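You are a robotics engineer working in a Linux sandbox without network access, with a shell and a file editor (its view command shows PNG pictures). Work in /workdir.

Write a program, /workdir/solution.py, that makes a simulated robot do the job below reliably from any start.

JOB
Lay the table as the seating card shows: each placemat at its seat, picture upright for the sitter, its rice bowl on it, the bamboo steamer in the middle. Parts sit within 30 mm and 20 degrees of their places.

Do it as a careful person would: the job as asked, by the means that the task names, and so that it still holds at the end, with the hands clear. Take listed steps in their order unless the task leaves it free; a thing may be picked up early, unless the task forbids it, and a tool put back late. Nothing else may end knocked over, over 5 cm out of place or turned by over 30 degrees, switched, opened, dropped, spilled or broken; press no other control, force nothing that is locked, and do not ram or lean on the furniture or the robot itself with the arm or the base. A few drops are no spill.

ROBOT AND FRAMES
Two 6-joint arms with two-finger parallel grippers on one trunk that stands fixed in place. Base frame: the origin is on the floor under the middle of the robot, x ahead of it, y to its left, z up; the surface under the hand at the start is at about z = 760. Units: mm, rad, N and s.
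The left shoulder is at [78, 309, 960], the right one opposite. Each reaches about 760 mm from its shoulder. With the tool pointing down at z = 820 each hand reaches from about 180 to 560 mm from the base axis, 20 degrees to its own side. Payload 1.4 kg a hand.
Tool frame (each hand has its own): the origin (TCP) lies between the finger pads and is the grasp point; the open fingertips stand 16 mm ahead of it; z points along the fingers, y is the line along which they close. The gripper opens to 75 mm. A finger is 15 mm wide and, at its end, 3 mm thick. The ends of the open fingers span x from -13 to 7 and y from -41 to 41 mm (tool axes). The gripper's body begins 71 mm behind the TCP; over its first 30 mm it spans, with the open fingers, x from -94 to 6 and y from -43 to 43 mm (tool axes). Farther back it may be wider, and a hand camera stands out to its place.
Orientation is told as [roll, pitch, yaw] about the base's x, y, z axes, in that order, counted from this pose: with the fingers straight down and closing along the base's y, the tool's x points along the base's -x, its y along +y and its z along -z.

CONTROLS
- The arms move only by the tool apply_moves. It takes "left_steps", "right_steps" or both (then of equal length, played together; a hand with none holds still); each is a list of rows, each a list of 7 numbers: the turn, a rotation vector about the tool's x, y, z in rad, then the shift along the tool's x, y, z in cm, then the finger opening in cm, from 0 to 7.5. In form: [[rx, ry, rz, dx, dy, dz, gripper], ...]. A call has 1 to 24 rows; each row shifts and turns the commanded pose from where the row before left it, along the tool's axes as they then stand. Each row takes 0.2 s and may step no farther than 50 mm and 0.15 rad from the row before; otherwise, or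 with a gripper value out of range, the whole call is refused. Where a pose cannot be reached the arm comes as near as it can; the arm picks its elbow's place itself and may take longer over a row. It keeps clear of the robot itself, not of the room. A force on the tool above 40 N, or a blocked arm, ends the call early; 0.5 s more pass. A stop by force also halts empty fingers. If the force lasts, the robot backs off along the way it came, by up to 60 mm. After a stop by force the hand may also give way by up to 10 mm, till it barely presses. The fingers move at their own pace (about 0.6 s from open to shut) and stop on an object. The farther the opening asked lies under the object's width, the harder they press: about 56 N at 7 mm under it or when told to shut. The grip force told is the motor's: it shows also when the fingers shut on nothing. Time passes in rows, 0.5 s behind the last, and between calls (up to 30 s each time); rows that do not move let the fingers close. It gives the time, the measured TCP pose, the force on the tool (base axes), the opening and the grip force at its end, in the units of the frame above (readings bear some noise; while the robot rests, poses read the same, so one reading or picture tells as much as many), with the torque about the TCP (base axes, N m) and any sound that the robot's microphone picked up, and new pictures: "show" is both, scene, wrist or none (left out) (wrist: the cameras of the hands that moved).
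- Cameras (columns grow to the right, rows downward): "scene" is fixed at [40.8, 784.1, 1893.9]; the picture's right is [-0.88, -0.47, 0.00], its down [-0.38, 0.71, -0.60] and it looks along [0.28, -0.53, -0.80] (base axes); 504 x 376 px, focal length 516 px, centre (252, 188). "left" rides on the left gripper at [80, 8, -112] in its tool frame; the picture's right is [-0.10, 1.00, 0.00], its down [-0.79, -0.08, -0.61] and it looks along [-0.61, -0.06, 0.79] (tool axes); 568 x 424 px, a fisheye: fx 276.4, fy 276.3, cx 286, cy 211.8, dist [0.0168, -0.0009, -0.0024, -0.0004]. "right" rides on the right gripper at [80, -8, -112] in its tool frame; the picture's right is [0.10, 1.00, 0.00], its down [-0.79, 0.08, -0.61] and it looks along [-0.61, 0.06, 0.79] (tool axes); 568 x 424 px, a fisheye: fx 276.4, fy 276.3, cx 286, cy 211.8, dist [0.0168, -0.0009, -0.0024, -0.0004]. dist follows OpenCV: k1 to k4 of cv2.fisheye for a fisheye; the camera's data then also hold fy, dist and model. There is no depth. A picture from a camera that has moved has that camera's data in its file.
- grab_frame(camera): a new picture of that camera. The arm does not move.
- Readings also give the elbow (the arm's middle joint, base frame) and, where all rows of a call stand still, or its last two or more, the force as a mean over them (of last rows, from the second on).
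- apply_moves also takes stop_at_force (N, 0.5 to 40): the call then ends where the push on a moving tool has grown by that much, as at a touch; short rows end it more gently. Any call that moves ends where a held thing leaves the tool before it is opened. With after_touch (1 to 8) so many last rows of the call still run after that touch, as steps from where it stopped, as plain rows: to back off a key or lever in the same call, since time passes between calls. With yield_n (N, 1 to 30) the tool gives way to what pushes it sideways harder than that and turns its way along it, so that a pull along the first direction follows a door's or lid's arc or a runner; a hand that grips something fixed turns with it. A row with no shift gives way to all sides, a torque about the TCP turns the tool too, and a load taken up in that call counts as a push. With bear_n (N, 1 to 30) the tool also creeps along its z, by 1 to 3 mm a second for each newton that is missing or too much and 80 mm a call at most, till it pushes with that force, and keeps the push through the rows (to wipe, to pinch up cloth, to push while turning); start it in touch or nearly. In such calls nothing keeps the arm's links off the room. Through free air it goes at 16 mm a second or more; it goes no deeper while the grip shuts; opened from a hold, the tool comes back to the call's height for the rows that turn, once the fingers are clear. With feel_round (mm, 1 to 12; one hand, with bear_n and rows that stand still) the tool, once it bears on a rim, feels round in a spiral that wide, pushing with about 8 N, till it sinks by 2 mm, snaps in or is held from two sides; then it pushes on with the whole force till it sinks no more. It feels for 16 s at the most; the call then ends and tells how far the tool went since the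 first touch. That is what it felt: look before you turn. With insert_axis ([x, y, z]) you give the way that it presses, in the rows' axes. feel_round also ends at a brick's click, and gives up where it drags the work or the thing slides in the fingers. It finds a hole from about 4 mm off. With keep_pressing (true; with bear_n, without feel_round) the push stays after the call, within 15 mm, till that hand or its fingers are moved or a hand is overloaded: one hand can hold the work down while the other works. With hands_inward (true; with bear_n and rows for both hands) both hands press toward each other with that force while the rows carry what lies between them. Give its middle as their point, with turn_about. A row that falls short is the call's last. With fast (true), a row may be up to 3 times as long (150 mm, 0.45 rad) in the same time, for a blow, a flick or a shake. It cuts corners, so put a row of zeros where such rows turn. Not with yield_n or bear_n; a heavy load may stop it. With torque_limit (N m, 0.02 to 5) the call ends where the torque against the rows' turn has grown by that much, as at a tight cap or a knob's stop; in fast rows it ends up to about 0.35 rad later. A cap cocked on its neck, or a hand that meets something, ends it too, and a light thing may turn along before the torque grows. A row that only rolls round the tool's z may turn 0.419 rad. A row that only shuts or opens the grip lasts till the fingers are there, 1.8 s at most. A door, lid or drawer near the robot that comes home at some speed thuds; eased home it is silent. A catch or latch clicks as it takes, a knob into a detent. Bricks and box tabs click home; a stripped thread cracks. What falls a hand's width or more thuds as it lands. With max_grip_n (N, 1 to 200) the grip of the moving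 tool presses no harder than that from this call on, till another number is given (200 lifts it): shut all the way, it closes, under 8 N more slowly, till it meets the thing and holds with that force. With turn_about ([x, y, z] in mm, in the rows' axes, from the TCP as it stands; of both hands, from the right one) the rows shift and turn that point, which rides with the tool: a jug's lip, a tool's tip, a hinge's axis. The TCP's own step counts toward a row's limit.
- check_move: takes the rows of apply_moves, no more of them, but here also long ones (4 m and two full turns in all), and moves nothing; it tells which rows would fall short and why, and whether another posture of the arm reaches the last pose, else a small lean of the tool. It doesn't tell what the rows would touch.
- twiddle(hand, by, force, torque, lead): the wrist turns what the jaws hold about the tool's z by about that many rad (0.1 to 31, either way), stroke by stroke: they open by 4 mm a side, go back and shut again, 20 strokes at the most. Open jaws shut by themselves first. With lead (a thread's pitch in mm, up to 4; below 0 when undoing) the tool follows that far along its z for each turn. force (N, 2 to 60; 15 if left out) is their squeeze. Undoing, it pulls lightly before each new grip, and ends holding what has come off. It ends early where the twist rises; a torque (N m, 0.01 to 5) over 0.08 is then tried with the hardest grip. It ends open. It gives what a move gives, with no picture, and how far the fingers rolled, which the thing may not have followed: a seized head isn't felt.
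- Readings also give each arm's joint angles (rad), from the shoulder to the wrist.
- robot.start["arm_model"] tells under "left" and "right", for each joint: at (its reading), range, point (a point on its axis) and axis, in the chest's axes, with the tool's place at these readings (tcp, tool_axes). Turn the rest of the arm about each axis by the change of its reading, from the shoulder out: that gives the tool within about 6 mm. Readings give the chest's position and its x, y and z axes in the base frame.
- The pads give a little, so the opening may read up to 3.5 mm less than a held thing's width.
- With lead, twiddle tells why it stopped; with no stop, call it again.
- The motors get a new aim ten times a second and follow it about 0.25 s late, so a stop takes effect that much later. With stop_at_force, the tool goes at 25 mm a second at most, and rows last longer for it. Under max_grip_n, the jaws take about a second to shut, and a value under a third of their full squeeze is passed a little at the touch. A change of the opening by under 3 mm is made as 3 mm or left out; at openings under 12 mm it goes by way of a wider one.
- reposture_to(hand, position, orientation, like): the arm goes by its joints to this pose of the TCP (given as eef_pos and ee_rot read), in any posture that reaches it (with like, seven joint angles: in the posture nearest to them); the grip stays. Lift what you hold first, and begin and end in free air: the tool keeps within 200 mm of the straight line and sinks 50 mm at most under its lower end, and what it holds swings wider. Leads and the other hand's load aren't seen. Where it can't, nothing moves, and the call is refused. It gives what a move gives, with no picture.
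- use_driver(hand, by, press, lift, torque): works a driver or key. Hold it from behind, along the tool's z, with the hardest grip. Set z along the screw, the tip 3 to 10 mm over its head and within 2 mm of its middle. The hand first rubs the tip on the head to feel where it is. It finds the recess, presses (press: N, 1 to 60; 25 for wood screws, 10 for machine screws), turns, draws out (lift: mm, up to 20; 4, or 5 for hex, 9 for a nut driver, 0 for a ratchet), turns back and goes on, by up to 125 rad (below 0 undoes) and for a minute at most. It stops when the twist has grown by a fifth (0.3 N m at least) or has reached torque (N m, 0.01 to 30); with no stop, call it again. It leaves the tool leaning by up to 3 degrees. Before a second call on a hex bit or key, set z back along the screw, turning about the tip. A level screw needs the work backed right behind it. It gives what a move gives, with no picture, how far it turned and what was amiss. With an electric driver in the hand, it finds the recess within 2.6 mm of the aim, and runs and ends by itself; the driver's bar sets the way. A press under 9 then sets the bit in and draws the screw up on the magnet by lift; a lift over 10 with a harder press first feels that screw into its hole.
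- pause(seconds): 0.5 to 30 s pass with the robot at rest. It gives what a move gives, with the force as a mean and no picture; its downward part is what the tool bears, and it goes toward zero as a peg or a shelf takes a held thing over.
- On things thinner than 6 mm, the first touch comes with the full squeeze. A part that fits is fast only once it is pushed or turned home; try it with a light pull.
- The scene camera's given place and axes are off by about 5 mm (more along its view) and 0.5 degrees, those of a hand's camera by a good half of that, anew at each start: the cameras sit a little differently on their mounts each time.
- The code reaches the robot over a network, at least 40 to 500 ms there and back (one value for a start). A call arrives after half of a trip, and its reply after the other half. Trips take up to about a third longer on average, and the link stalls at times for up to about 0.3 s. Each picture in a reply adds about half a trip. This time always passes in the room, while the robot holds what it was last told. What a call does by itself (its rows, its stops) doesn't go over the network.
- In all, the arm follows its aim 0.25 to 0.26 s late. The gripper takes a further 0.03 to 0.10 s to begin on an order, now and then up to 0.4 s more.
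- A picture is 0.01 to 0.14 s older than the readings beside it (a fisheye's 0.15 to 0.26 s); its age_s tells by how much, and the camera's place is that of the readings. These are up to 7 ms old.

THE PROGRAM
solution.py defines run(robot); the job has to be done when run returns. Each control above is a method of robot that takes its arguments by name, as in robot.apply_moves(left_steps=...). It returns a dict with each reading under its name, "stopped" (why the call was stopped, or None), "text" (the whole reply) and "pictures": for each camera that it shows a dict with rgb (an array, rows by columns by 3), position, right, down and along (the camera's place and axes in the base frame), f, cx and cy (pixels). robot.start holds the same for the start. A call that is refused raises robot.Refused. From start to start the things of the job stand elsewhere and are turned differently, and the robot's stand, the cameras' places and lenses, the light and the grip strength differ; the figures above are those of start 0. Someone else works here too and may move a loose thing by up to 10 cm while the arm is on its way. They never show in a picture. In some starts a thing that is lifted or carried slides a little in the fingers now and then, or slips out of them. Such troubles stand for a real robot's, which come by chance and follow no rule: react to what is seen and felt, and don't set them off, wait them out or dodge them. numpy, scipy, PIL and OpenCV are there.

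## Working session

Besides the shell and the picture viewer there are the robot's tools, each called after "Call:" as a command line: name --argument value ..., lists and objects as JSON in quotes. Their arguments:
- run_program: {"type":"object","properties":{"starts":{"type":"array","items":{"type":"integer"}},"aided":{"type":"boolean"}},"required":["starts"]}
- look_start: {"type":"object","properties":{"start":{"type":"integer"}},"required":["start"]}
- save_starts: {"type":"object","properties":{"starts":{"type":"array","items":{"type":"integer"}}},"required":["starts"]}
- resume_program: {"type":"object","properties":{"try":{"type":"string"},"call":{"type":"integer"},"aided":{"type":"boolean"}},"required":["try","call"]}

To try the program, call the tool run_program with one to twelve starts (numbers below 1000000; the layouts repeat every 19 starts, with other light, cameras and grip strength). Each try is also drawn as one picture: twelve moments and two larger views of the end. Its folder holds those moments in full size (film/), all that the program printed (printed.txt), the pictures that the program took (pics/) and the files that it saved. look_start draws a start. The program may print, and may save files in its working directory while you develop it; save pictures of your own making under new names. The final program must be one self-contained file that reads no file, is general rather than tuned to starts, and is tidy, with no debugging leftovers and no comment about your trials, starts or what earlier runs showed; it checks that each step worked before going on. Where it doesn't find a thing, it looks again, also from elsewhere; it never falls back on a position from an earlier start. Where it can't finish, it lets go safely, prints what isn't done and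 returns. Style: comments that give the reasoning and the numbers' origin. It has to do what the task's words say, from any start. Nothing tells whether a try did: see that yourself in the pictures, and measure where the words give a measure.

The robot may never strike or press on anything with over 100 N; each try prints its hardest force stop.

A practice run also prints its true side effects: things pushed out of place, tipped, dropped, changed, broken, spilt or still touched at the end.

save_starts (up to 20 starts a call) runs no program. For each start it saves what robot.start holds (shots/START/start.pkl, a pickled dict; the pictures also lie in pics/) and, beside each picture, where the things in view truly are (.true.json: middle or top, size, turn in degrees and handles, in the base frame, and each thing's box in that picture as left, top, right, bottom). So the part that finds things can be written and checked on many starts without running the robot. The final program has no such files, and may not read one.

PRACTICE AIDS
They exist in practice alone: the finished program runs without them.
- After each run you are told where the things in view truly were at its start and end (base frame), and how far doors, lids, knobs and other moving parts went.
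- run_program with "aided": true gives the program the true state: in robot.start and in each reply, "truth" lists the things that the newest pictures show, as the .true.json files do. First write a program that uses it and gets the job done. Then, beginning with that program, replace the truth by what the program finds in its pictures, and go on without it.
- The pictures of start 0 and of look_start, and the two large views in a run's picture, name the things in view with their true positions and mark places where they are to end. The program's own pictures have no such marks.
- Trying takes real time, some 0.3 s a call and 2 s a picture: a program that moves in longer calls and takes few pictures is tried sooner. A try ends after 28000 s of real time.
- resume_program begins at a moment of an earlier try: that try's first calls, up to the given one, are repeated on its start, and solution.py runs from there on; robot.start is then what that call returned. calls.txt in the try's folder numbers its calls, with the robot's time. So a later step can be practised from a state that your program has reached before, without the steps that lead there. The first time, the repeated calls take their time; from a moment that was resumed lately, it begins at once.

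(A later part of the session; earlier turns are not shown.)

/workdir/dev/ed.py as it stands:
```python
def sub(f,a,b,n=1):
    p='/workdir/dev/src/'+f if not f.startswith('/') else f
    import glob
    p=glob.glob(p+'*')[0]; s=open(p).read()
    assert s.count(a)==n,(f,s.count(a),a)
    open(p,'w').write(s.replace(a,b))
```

```bash
cd /workdir; ls dev dev/src; wc -l dev/src/*
```

```text
dev:
D.pkl
M.pkl
S.pkl
V.pkl
a.png
aided.py
brief.py
build.sh
build_x.sh
cam.py
cards.pkl
ds.py
e1.py
e2.py
e3.py
e40.py
e41.py
e_50.py
e_51.py
ed.py
final.py
kin.py
logtail.py
m0.png
m1.png
mkds.py
mkds2.py
mock.py
mockall.sh
mont.py
src
src_028
src_029
src_033
src_ctx4
t1.py
t10.py
t11.py
t12.py
t13.py
t14.py
t15.py
t16.py
t17.py
t18.py
t19.py
t2.py
t20.py
t21.py
t22.py
t23.py
t24.py
t25.py
t26.py
t27.py
t28.py
t29.py
t3.py
t30.py
t31.py
t32.py
t33.py
t34.py
t35.py
t36.py
t37.py
t38.py
t39.py
t4.py
t40.py
t41.py
t42.py
t43.py
t44.py
t45.py
t46.py
t47.py
t48.py
t49.py
t5.py
t50.py
t51.py
t52.py
t53.py
t54.py
t55.py
t56.py
t57.py
t58.py
t59.py
t6.py
t7.py
t8.py
t9.py
tables.pkl
tr.py
xl2.py
xlib.py

dev/src:
p1_base.py
p2_view.py
p3_find.py
p4_arm.py
p5_scene.py
p6_acts.py
p7_look.py
p8_job.py
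    64 dev/src/p1_base.py
   191 dev/src/p2_view.py
   323 dev/src/p3_find.py
   176 dev/src/p4_arm.py
   223 dev/src/p5_scene.py
   374 dev/src/p6_acts.py
   163 dev/src/p7_look.py
   422 dev/src/p8_job.py
  1936 total
```

```bash
cd /workdir; cat dev/e_51.py; cat dev/mockall.sh; cat dev/build.sh
```

```text
from ed import sub
sub('p4','for z in (-100, -135)]        # camera','for z in (-88, -135)]         # camera')
sub('p5','''        gap = np.maximum(xy[..., 0] - PLATE_X - 12, z - PLATE_Z)        # the robot itself keeps that far off it
''','''        gap = np.maximum(xy[..., 0] - PLATE_X, z - PLATE_Z) - 12        # the robot itself keeps that far off it
''')
sub('p6','''    # The command runs some 25 mm ahead of the fingertips, and it too must keep off the robot.
    ahead = np.vstack([path[:-1], path[-1] + 25 * unit(path[-1] - path[-2])])
    for hand in SIDE:
''','''    some = np.unique(np.r_[0:len(path):3, len(path) - 1])
    # The soft arm runs ahead of the fingertips, and the hand tips forward, which lowers its camera.
    course = at_height(unit(np.gradient(path, axis=0)), 0.0)[some]
    tipping = turn(0.2 * np.cross(UP, course))
    for hand in SIDE:
''')
sub('p6','''        some = np.unique(np.r_[0:len(path):3, len(path) - 1])
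        able =''','''        able =''')
sub('p6','''            gap = scene.headroom(*tip_pose(hand, ahead[some], TOP, tilt, rolls[i, some]), 0).min()
''','''            pos, rot = tip_pose(hand, path[some], TOP, tilt, rolls[i, some])
            gap = min(scene.headroom(pos, rot, 0).min(), scene.headroom(pos + 20 * course, tipping @ rot, 0).min())
''')
sub('p6','def follow_mat(path, presses, twists, gain):','def follow_mat(path, presses, twists, gain, slip):')
sub('p6','The rates and the 1 % of slip are as measured.','The rates are as measured, to be taken times gain; the fingers slip ahead by a share of their way.')
sub('p6','0.01 * (step + swept)','slip * (step + swept)')
sub('p6','''    fingers, turns = follow_mat(way, presses, twists, 1.0)
    doubt = np.abs(follow_mat(way, presses, twists, 1.3)[1] - turns)
''','''    fingers, turns = follow_mat(way, presses, twists, 1.0, 0.025)
    worst_fingers, worst_turns = follow_mat(way, presses, twists, 1.3, 0.07)
    doubt = np.abs(worst_turns - turns)
''')
sub('p6','np.maximum.accumulate(norm(fingers - way), 1) < 81)','np.maximum.accumulate(norm(worst_fingers - way), 1) < 82)')
sub('p6','''    def apart(xy):
        return np.min([norm(xy - lower.xy) for lower in mat.below], 0)
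''','''    def apart(xy):
        # Between two lower mats it is borne as if there were a third.
        return np.min([segment_distance(xy, one.xy, other.xy) for one, other in product(mat.below, repeat=2)], 0)
''')
sub('p4','''float(mm) + 150 * float(rad)''','''float(mm) + 100 * float(rad)''')
sub('p4','''        self.opening = opening
        first, last =''','''        self.aim, self.opening = (self.pos, self.rot), opening
        first, last =''')
sub('p6','''    if arm.pos[2] - grasp[0][2] > 8:
''','''    if arm.pos[2] - grasp[0][2] > 4 and norm(path[0] - shoulder(arm.hand)) > 450:
        arm.shift(np.clip(grasp[0] - arm.pos, -15, 15), 4)       # far out, the joints' friction holds it up
    if arm.pos[2] - grasp[0][2] > 8:
''')
sub('p5','''            better = seen.doubt < thing.doubt + 2.5 or norm(seen.xy - thing.xy) > 2 * seen.doubt + 6
            if better:
                thing.xy, thing.doubt, thing.buns = seen.xy, seen.doubt, seen.buns
''','''            off = thing.xy - seen.xy
            better = seen.doubt < thing.doubt + 2.5 or norm(off) > 2 * seen.doubt + 6
            if better:
                # Each view has an error of its own: unless the thing has moved, its old place counts too.
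                share = (norm(off) < 18) / (1 + (thing.doubt / seen.doubt) ** 2)
                thing.xy, thing.doubt, thing.buns = seen.xy + share * off, seen.doubt, seen.buns
''')
sub('p5','''    def note(self, view):
        """Bring the map up to date with a view."""
        self.merge(find_tall(view, self.table, self.card), self.tall(), view)
''','''    def floor_at(self, xy):
        """How high above the table a bowl or the steamer would stand at xy."""
        return MAT_H * any(norm(xy - mat.xy) < MAT_R + 25 for mat in self.all("mat"))

    def tall_in(self, view):
        found = find_tall(view, self.table, self.card)
        for seen in found:
            # On a mat it is nearer to the camera than was reckoned.
            seen.xy += (view.eye[:2] - seen.xy) * self.floor_at(seen.xy) / (view.eye[2] - TOP - seen.height)
        return found

    def note(self, view):
        """Bring the map up to date with a view."""
        self.merge(self.tall_in(view), self.tall(), view)
''')
sub('p7','''        near = [seen for seen in find_tall(view, scene.table, scene.card)
                if norm(seen.xy - pose[0][:2]) < 210 and seen.doubt < GOOD + 4]
''','''        near = [seen for seen in scene.tall_in(view) if norm(seen.xy - pose[0][:2]) < 210 and seen.doubt < GOOD + 4]
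''')
sub('p8','''[MAT_H * (scene.room(xy, 25, scene.all("mat")) < 0) for xy in (thing.xy, goal)]''','''[scene.floor_at(xy) for xy in (thing.xy, goal)]''')
sub('p3','''        self.kind, self.xy = kind, xy
''','''        self.kind, self.xy = kind, xy
        self.found_at = xy.copy()
''')
sub('p8','''        A seat gets a bowl of its colour; among like bowls, the ways are kept short. Far places come first,
        so that nothing is carried past what already stands, and the steamer comes last.
''','''        A seat gets a bowl of its colour; among like bowls, the one that was found nearest. Far places come first,
        so that nothing is carried past what already stands, and the steamer comes last.
''')
sub('p8','''        cost = [[np.sqrt(norm(bowl.xy - xy)) + (1e4 * norm(np.median(bowl.tints, 0) - seat.tint) ** 2 if bowl.tints else 0)
                 for bowl in bowls] for seat, xy in zip(scene.seats, spots)]
''','''        cost = [[np.sqrt(norm(bowl.found_at - seat.xy))
                 + (1e4 * norm(np.median(bowl.tints, 0) - seat.tint) ** 2 if bowl.tints else 0)
                 for bowl in bowls] for seat in scene.seats]
''')
cd /workdir/dev; (OMP_NUM_THREADS=1 timeout 550 python3 mock.py 0 1 2 3 4 5 6 7 8 9 > /tmp/m1.txt 2>&1 & OMP_NUM_THREADS=1 timeout 550 python3 mock.py 10 11 12 13 14 15 16 17 18 > /tmp/m2.txt 2>&1; wait); cat /tmp/m1.txt /tmp/m2.txt
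cd /workdir/dev; cat src/p*.py "$@" > ../solution.py
```

```bash
cd /workdir; cat dev/src/p6_acts.py
```

```text
# ---------------------------------------------------------------- work with the fingertips

TILTS = np.arange(0.0, 0.66, 0.05)
FARTHEST = 645.0                 # from the shoulder's axis, at the greatest of these tilts


def raised(hand, pose, by):
    """The pose lifted, and drawn in as far as the arm needs it."""
    pos, rot = pose
    inward = at_height(unit(shoulder(hand) - pos[:2]), 0.0)
    trials = pos + by * UP + np.arange(0, 80, 4.0)[:, None] * inward
    return trials[reaches(hand, trials, rot).argmax()], rot


def touch_down(arm, pose, beyond):
    """From above, set the shut fingers on the surface that the pose names, and tell them to go so much beyond."""
    arm.aim, arm.opening = (arm.pos, arm.rot), 0.0
    arm.move(raised(arm.hand, pose, 16), 20)
    arm.move((pose[0] - beyond * UP, pose[1]), 3.5)       # under 20 mm a second the touch is soft


def drag(arm, path, tilt, rolls, level, force):
    """Slide the fingertips along a path, pressing on the mat that lies at this level.

    They are told to push down, and forward against the mat's friction (0.6 as measured). The joints' own
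    friction is worth 7 mm of depth more, and a lead that is set anew every few points by how far they trailed.
    """
    arm.grip(0)
    touch_down(arm, tip_pose(arm.hand, path[0], TOP + level * MAT_H, tilt, rolls[0]), 7)
    tip = arm.tip(tilt, rolls[0])
    arm.move(pressing(arm.hand, path[0], tip[2] - 7, tilt, rolls[0], -force * UP), 5)
    course = bearing(np.gradient(path, axis=0))
    pushes, lead = force * at_height(0.6 * towards(course), -1.0), 5 * towards(course[0])
    for first in range(1, len(path), 5):
        part = slice(first, first + 5)
        leads = np.array([spin(lead, angle - course[first - 1]) for angle in course[part]])
        arm.follow(*pressing(arm.hand, path[part] + leads, tip[2] - 7, tilt, rolls[part], pushes[part]), 20)
        tip = arm.tip(tilt, rolls[part][-1])
        DBG("  slide err", path[part][-1] - tip[:2], "lead", leads[-1], "z", round(tip[2]), "F", round(norm(arm.force)))
        lead = leads[-1] + 0.8 * (path[part][-1] - tip[:2])
        lead *= min(1, 25 / (norm(lead) + 1e-9))
    for _ in range(2):
        short = path[-1] - arm.tip(tilt, rolls[-1])[:2]
        if not 3 < norm(short) < 40:
            break
        arm.shift(at_height(unit(short) * min(norm(short), 15), 0.0), 8)
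    # Take the sideways pull out of the soft arm first, or it would flick the mat as it rises.
    arm.follow([arm.pos - 4 * UP, arm.pos + 10 * UP], [arm.rot] * 2, 8)
    arm.move(raised(arm.hand, arm.aim, 75), 30)


def skim(arm, mat, path, tilt, roll):
    """Feel whether a mat lies on another; if so, push it by its side, which leaves the lower one behind.

    In motion the arm holds its height to some 3 mm only. So the fingertips start too low and rise slowly:
    for a good part of the way they pass over the lower mat and still meet the upper.
    """
    arm.grip(0)
    heights = []
    for xy in (path[7], path[0]):
        if heights:
            arm.follow(*tip_pose(arm.hand, path[[7, 0]], TOP + 32, tilt, roll), 14)
        touch_down(arm, tip_pose(arm.hand, xy, TOP + (0 if heights else 2 * MAT_H), tilt, roll), 18)
        arm.shift(0 * UP, 1, rest=1)
        heights.append(arm.tip(tilt, roll)[2])
    top, table = heights
    layers = round((top - table) / MAT_H)
    mat.single = layers < 2
    DBG("  skim: thick %.1f" % (top - table))
    if not mat.single:
        underside = (top + table + (layers - 2) * MAT_H) / 2
        z = table + 3
        for _ in range(8):
            arm.follow(*tip_pose(arm.hand, path[:1], z, tilt, roll), 4, rest=1)
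            if arm.tip(tilt, roll)[2] > underside - 2:
                break
            z += 3
        for first, height in zip(range(1, len(path), 2), np.linspace(0, 4, len(path) // 2)):
            DBG("   h %.1f" % (arm.tip(tilt, roll)[2] - table))
            z += 0.5 * (underside + height - arm.tip(tilt, roll)[2])
            arm.follow(*tip_pose(arm.hand, path[first:first + 2], z, tilt, roll), 8)
    arm.move(raised(arm.hand, arm.aim, 85), 30)


def plan_skim(scene, mat):
    """A sweep from the bare table into a mat: (hand, path of the fingertips, tilt, roll) or None.

    It goes round a shoulder, as the joints that set the height then rest, and the fingers' straight back leads.
    """
    options = []
    for hand, sense, length in product(SIDE, (1, -1), (100, 65)):
        out = mat.xy - shoulder(hand)
        along = np.arange(-MAT_R - 28, length - MAT_R, 7.5)
        path = shoulder(hand) + norm(out) * towards(bearing(out) + sense * along / norm(out))
        way = mat.xy + np.linspace(0, length, 10)[:, None] * unit(mat.xy - path[3])
        able = reaches(hand, *tip_pose(hand, path, TOP + 8, TILTS[5:, None], 1.2 * sense)).all(1)
        tilt = TILTS[5 + able.argmax()]
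        hard, soft = scene.room(way, MAT_R, scene.tall()), scene.room(way[:7], MAT_R, scene.in_the_way(mat))
        if (able.any() and scene.room(path[0], 18, scene.all("mat")) > 0 and hard[1:].min() > min(hard[0], 10)
                and soft.min() > -8 and scene.headroom(*tip_pose(hand, path, TOP, tilt, 1.2 * sense), 0).min() > 10):
            cost = 0.3 * norm(way[-1] - (mat.seat.xy if mat.seat else scene.middle)) + 100 * tilt - length
            options.append((cost + mat.luck(), hand, path, tilt, 1.2 * sense))
    return min(options, key=lambda option: option[0])[1:] if options else None


def plan_slide(scene, path, twist=0.0):
    """How the fingertips can slide along a path while they turn by twist: (cost, hand, tilt, rolls) or None."""
    options = []
    some = np.unique(np.r_[0:len(path):3, len(path) - 1])
    # The soft arm runs ahead of the fingertips, and the hand tips forward, which lowers its camera.
    course = at_height(unit(np.gradient(path, axis=0)), 0.0)[some]
    tipping = turn(0.2 * np.cross(UP, course))
    for hand in SIDE:
        out = path - shoulder(hand)
        if norm(out).max() > FARTHEST:
            continue
        rolls = bearing(out) - np.linspace(0, twist, len(path))
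        rolls = rolls - (rolls.max() + rolls.min()) / 2 + np.linspace(-1.5, 1.5, 7)[:, None]
        able = reaches(hand, *tip_pose(hand, path[some], TOP + 8, TILTS[:, None, None], rolls[:, some])).all(-1)
        # If the fingers' end lies level, there is no telling which of its corners bears.
        level = np.exp(-(np.sin(TILTS)[:, None] * np.cos(rolls[:, 0]) / 0.12) ** 2)
        cost = np.where(able, 40 * TILTS[:, None] + 20 * level, np.inf)
        for i in np.flatnonzero(able.any(0)):
            tilt = TILTS[cost[:, i].argmin()]
            pos, rot = tip_pose(hand, path[some], TOP, tilt, rolls[i, some])
            gap = min(scene.headroom(pos, rot, 0).min(), scene.headroom(pos + 20 * course, tipping @ rot, 0).min())
            if gap > 10:
                options.append((cost[:, i].min() + norm(out).mean() / 50 - min(gap, 35), hand, tilt, rolls[i]))
    return min(options, key=lambda option: option[0]) if options else None


def follow_mat(path, presses, twists, gain, slip):
    """Where the fingertips must go for a mat to follow a path, and how far the mat turns on the way.

    A mat can't be twisted on the spot. But pressed near its rim (presses: from its middle) and dragged,
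    it swings round behind the fingers, the more so if these turn the same way (twists: rad a mm).
    The rates are as measured, to be taken times gain; the fingers slip ahead by a share of their way.
    """
    fingers, turns = [path[0] + presses], [np.zeros(len(presses))]
    for step, middle in zip(np.diff(path, axis=0), path[1:]):
        weight = np.minimum(norm(presses) / 76, 1.1) ** 3
        hold = 0.1 + 0.33 * weight
        swing = gain * (0.0054 * weight * dot(spin(unit(presses), QUARTER), step) + hold * twists * norm(step)) / (1 + hold)
        swept = spin(presses, QUARTER) * swing[:, None]
        presses = presses * np.cos(swing)[:, None] + swept + slip * (step + swept)
        fingers.append(middle + presses)
        turns.append(turns[-1] + swing)
    return np.stack(fingers, 1), np.stack(turns, 1)


def plan_drag(scene, mat, path, askew):
    """The drag that takes a mat farthest along a path and turns it most nearly by askew.

    Gives (points of the path covered, turn, fingertip path, hand, tilt, rolls) or None.
    """
    rho, angle, twists = (grid.ravel() for grid in np.meshgrid(
        [0, 15, 35, 52, 64, 75], np.arange(0, 6.28, np.pi / 12), np.linspace(-0.014, 0.014, 15)))
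    keep = ((rho > 0) | (angle == 0)) & (rho <= max(75 - 11 * mat.fails, 52))      # it may have missed the rim
    presses, twists = (rho[:, None] * towards(angle))[keep], twists[keep]
    way = path[:48]
    along = np.r_[0, np.cumsum(norm(np.diff(path, axis=0)))]
    fingers, turns = follow_mat(way, presses, twists, 1.0, 0.025)
    worst_fingers, worst_turns = follow_mat(way, presses, twists, 1.3, 0.07)
    doubt = np.abs(worst_turns - turns)
    doubt += 0.12 * (norm(presses)[:, None] / 76) ** 2 * np.minimum(along[:len(way)] / 60, 1)
    # As it turns about the fingers, an error in the turn is one in its place: keep that off the card.
    nudge = np.maximum.accumulate(np.maximum(1.5 * doubt * norm(presses)[:, None] - scene.card.gap(way) + MAT_R, 0), 1)
    far = np.min([np.maximum.accumulate(norm(fingers - shoulder(hand)), 1) for hand in SIDE], 0)
    left, spare = np.maximum(np.abs(askew - turns) - 0.04, 0), along[-1] - along[:len(way)]
    cost = (0.3 * spare + (spare > 1) * np.maximum(110 - along[:len(way)] / 2, 40)
            + 300 * np.maximum(left - spare / 300, 0) + 60 * left + 120 * doubt + (3 + scene.card_strayed() / 5) * nudge
            + 1500 * np.abs(twists)[:, None] + 0.1 * np.maximum(far - 480, 0))
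    cuts = np.unique(np.r_[len(way) - 1, np.arange(6, len(way) - 4, 5)])
    possible = ((far < FARTHEST) & (np.maximum.accumulate(norm(worst_fingers - way), 1) < 82)
                & (np.abs(twists[:, None] * along[:len(way)]) < 2.4))
    cost = np.where(possible, cost, np.inf)[:, cuts]
    best = None
    for flat in cost.ravel().argsort()[:250]:
        i, cut = flat // len(cuts), cuts[flat % len(cuts)]
        if not cost.flat[flat] < (best[0] + 15 if best else np.inf):
            break
        how = plan_slide(scene, fingers[i, :cut + 1], twists[i] * along[cut])
        if how and (not best or cost.flat[flat] + how[0] < best[0]):
            best = (cost.flat[flat] + how[0], cut + 1, turns[i, cut], fingers[i, :cut + 1], *how[1:])
    return best and best[1:]


def peeling_strokes(mat):
    """Strokes that may pull a mat off those below: (overhang, path of the fingertips, of its middle, its turn).

    Pressed over a lower mat it would take that along, so the fingers press where it overhangs, and keep off the
    lower ones. Near the rim they must pull at a slant not to slip off; the mat then tips and swings round like
    a trailer. They creep outward by a twentieth of their way.
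    """
    def apart(xy):
        # Between two lower mats it is borne as if there were a third.
        return np.min([segment_distance(xy, one.xy, other.xy) for one, other in product(mat.below, repeat=2)], 0)

    sides = np.arange(0, 2 * np.pi, np.pi / 12)
    inward = mat.xy + np.arange(MAT_R, 0, -1.0)[:, None, None] * towards(sides)
    overhangs = (np.cumsum(apart(inward) < MAT_R, 0) == 0).sum(0)
    for side, overhang in zip(sides, overhangs):
        press = MAT_R - np.clip(0.4 * overhang, 7, 25)
        for slant in (-1.0, -0.55, 0.0, 0.55, 1.0):
            if overhang < np.clip(0.75 * overhangs.max(), SLIVER - 2, 45) or abs(slant) < (press - 66) / 16:
                continue
            fingers = mat.xy + press * towards(side) + np.arange(0, 300, 10.0)[:, None] * towards(side + slant)
            middles, lever, turned = [mat.xy], press, 0.0
            for finger in fingers[1:]:
                turned += np.interp(press, (62, 75), (0.25, 1.0)) * np.sin(slant - turned) * 10 / lever
                lever += 0.5
                middles.append(finger - lever * towards(side + turned))
                if len(middles) > 4 and (lever > MAT_R or apart(middles[-1]) > 2 * MAT_R + 18):
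                    break
            fingers = fingers[:len(middles)]
            if apart(fingers).min() > min(apart(fingers[0]), MAT_R + 25) - 2:
                yield overhang, fingers + mat.bite * towards(side), np.array(middles), turned


CARD_SPREAD = 180.0              # the card's weight rests on the corners of its foot, this far from its middle


def pushed(card, spot, push):
    """The card after a push: it both yields and turns, in the ratio that the spread of its footing sets."""
    lever = spot - card.xy
    shift = (CARD_SPREAD ** 2 * push + lever * (lever @ push)) / (CARD_SPREAD ** 2 + lever @ lever)
    return Card(card.xy + shift, card.yaw + spin(lever, QUARTER) @ shift / CARD_SPREAD ** 2)


def plan_card_push(scene, seat, slack):
    """A push on the card by its corner nearest to the seat: (hand, three poses, the card after it) or None.

    The card may end 50 mm from where it stood and the mat 30 mm from its seat: use a like share of both.
    The fingers go farther by slack, which earlier pushes have shown to get lost.
    """
    card = scene.card
    end = np.sign((seat.xy - card.xy) @ card.left)
    spot = card.foot + 9 * card.back + end * CARD_WIDTH / 2 * card.left
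    before, beside = (card.foot - seat.xy) @ card.back, end * (seat.xy - spot) @ card.left
    if beside > max(30, 2 * before):
        # The seat lies beside the card: the straight back of the fingers pushes on the board's edge.
        inward, touch = card.yaw - end * QUARTER, spot + 25 * card.back + 10 * end * card.left
    else:
        inward = card.yaw
        touch = spot = spot - 22 * end * card.left
    trials = []
    for angle in inward + np.linspace(-0.4, 0.4, 5):
        for length in range(4, 100, 2):
            after = pushed(card, spot, length * towards(angle))
            gap, strayed = after.gap(seat.xy) - MAT_R, norm(after.xy - scene.card_home)
            if strayed < 40:
                risk = (max(3 - gap, 0) / 24) ** 4 + (strayed / 42) ** 4
                trials.append((risk, gap, length, angle, norm(after.xy - card.xy)))
    if not trials or min(trials)[1] < card.gap(seat.xy) - MAT_R + 4:
        return None
    _, _, length, angle, shift = min(trials)
    length *= 1 if shift < 20 else 0.7       # most of a long way, then look again
    path = np.array([touch - 30 * towards(inward), touch, touch + (length + slack) * towards(angle)])
    hand = nearer_hand(spot)
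    for tilt in np.arange(0.7, 1.15, 0.1):
        poses = tip_pose(hand, path, TOP + 25, tilt, -end * QUARTER)
        if reaches(hand, *poses).all() and scene.headroom(*poses, 0, card=False).min() > 8:
            return hand, list(zip(*poses)), pushed(card, spot, length * towards(angle))
    return None


def push_card(arm, start, touch, end):
    arm.grip(0)
    arm.aim = arm.pos, arm.rot
    arm.move(start, 12)
    arm.shift(start[0] - arm.pos, 8, rest=1)
    offset = arm.aim[0] - arm.pos
    arm.follow([touch[0] + offset, end[0] + offset], [touch[1], end[1]], 4, rest=1)
    DBG("  card push short by", end[0] - arm.pos)
    arm.shift(np.clip(end[0] - arm.pos, -15, 15), 4, rest=1)
    DBG("  card push short by", end[0] - arm.pos)
    arm.move((start[0] + offset, start[1]), 15)
    arm.move(raised(arm.hand, start, 70), 25)


# ---------------------------------------------------------------- carrying by the rim

# Distance of the grasp from the middle, its height, the flare of the wall, and the opening.
RIM = {"bowl": (52.0, 48.0, 0.30, 48.0), "steamer": (84.0, 44.0, 0.0, 30.0)}
SWINGS = np.linspace(-1.9, 1.9, 21)


def rim_pose(hand, kind, xy, rise, side, swing, extra):
    """The fingers astride the rim, which lies on this side of the tool; extra lean gains reach."""
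    reach, height, flare, _ = RIM[kind]
    yaw = bearing(xy - shoulder(hand)) + swing
    inward = side * towards(yaw + QUARTER)
    pos = at_height(xy - inward * (reach + height * np.asarray(extra))[..., None], TOP + height + rise)
    return pos, about(2, yaw) @ DOWN @ about(0, -side * (flare + extra))


def plan_carry(scene, thing, path, rise):
    """The best arm and grasp for carrying a thing along a path: (hand, side, swings, extra leans) or None."""
    options = []
    share = np.linspace(0, 1, len(path))
    pairs = np.stack(np.indices((len(SWINGS),) * 2), -1).reshape(-1, 2)
    between = pairs[:, :1] + share * (pairs[:, 1:] - pairs[:, :1])
    rises = np.r_[0, np.full(len(path) - 2, rise), 0][:, None]
    for hand in SIDE:
        for side in (1, -1):
            extra = np.full((len(path), len(SWINGS)), np.nan)
            for lean in np.arange(0.3 if thing.kind == "bowl" else 0.15, -0.01, -0.05):
                pose = rim_pose(hand, thing.kind, path[:, None], rise + 15, side, SWINGS, np.full(extra.shape, lean))
                extra[reaches(hand, *pose)] = lean
            pose = rim_pose(hand, thing.kind, path[:, None], rises, side, SWINGS, np.nan_to_num(extra))
            gap = scene.headroom(*pose, RIM[thing.kind][3], [thing])
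            merit = np.where(np.isnan(extra) | (gap < 8), -1e4, np.minimum(gap, 35) - 100 * np.nan_to_num(extra))
            if len(thing.buns):
                inner_finger = (pose[0][0, :, :2] - thing.xy) * 0.8
                merit[0] += np.minimum(norm(inner_finger[:, None] - thing.buns).min(1) - 30, 0)
            steps = np.arange(len(path))
            on_way = np.minimum(merit[steps, np.floor(between).astype(int)], merit[steps, np.ceil(between).astype(int)])
            total = (on_way.min(1) + on_way[:, 0] + on_way[:, -1] - 0.5 * np.abs(pairs[:, 0] - pairs[:, 1])
                     - 2 * np.abs(SWINGS[pairs]).max(1))
            best = total.argmax()
            if on_way[best].min() > -1e3:
                leans = np.maximum(extra[steps, np.floor(between[best]).astype(int)],
                                   extra[steps, np.ceil(between[best]).astype(int)])
                options.append((total[best] + thing.luck(), hand, side, np.interp(between[best], np.arange(len(SWINGS)), SWINGS), leans))
    return max(options, key=lambda option: option[0])[1:] if options else None


def clear_of_rim(hand, pose):
    """A grasp drawn back along the fingers, and lifted."""
    pos, rot = pose
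    return raised(hand, (pos - 30 * rot[:, 2], rot), 45)


def carry(arm, thing, path, rise, floors, side, swings, leans):
    """Take a thing by its rim and carry it low, so that a slip does no harm."""
    kind, opening = thing.kind, RIM[thing.kind][3]
    grasp = rim_pose(arm.hand, kind, path[0], floors[0], side, swings[0], leans[0])
    arm.aim, arm.opening = (arm.pos, arm.rot), opening
    above = grasp[0] - 38 * grasp[1][:, 2]
    arm.follow([above], [grasp[1]], 12, rest=1)
    arm.shift(above - arm.pos, 10)
    arm.shift(38 * grasp[1][:, 2], 5)
    if arm.pos[2] - grasp[0][2] > 4 and norm(path[0] - shoulder(arm.hand)) > 450:
        arm.shift(np.clip(grasp[0] - arm.pos, -15, 15), 4)       # far out, the joints' friction holds it up
    if arm.pos[2] - grasp[0][2] > 8:
        raise Hindered(f"the fingers met something above the {kind}'s rim")
    arm.grip(0, max_grip_n=4)                       # too little to dent a bun
    DBG("  grasp", arm.pos - grasp[0], "width", arm.width)
    if not 1.2 < arm.width < 22:
        arm.grip(opening, max_grip_n=200)
        raise Hindered(f"the fingers missed the {kind}'s rim")
    arm.grip(0, max_grip_n=200)
    arm.holding = True
    offset = arm.aim[0] - arm.pos
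    pos, rot = rim_pose(arm.hand, kind, path, rise, side, swings, leans + 0.06)     # the load bends it back
    arm.move((pos[0] + offset, rot[0]), 6)
    sag = max(pos[0, 2] - arm.pos[2], 0) * UP
    arm.follow(pos + offset + sag, rot, 22, rest=1)
    DBG("  carried", arm.pos - pos[-1], "sag", sag[2], "width", arm.width)
    goal = rim_pose(arm.hand, kind, path[-1], floors[1], side, swings[-1], leans[-1])
    drift = at_height((arm.aim[0] - arm.pos)[:2], 0.0)
    arm.move((goal[0] + drift + sag + 8 * UP, rot[-1]), 6)
    arm.move((goal[0] + drift - 2 * UP, rot[-1]), 3)
    DBG("  set", arm.pos - goal[0], "width", arm.width)
    let_go(arm, opening)


def let_go(arm, opening):
    arm.holding = False
    arm.grip(opening * 0.8)
    arm.move((arm.aim[0] - 35 * arm.rot[:, 2], arm.aim[1]), 9)
    arm.move(raised(arm.hand, arm.aim, 45), 25)
```

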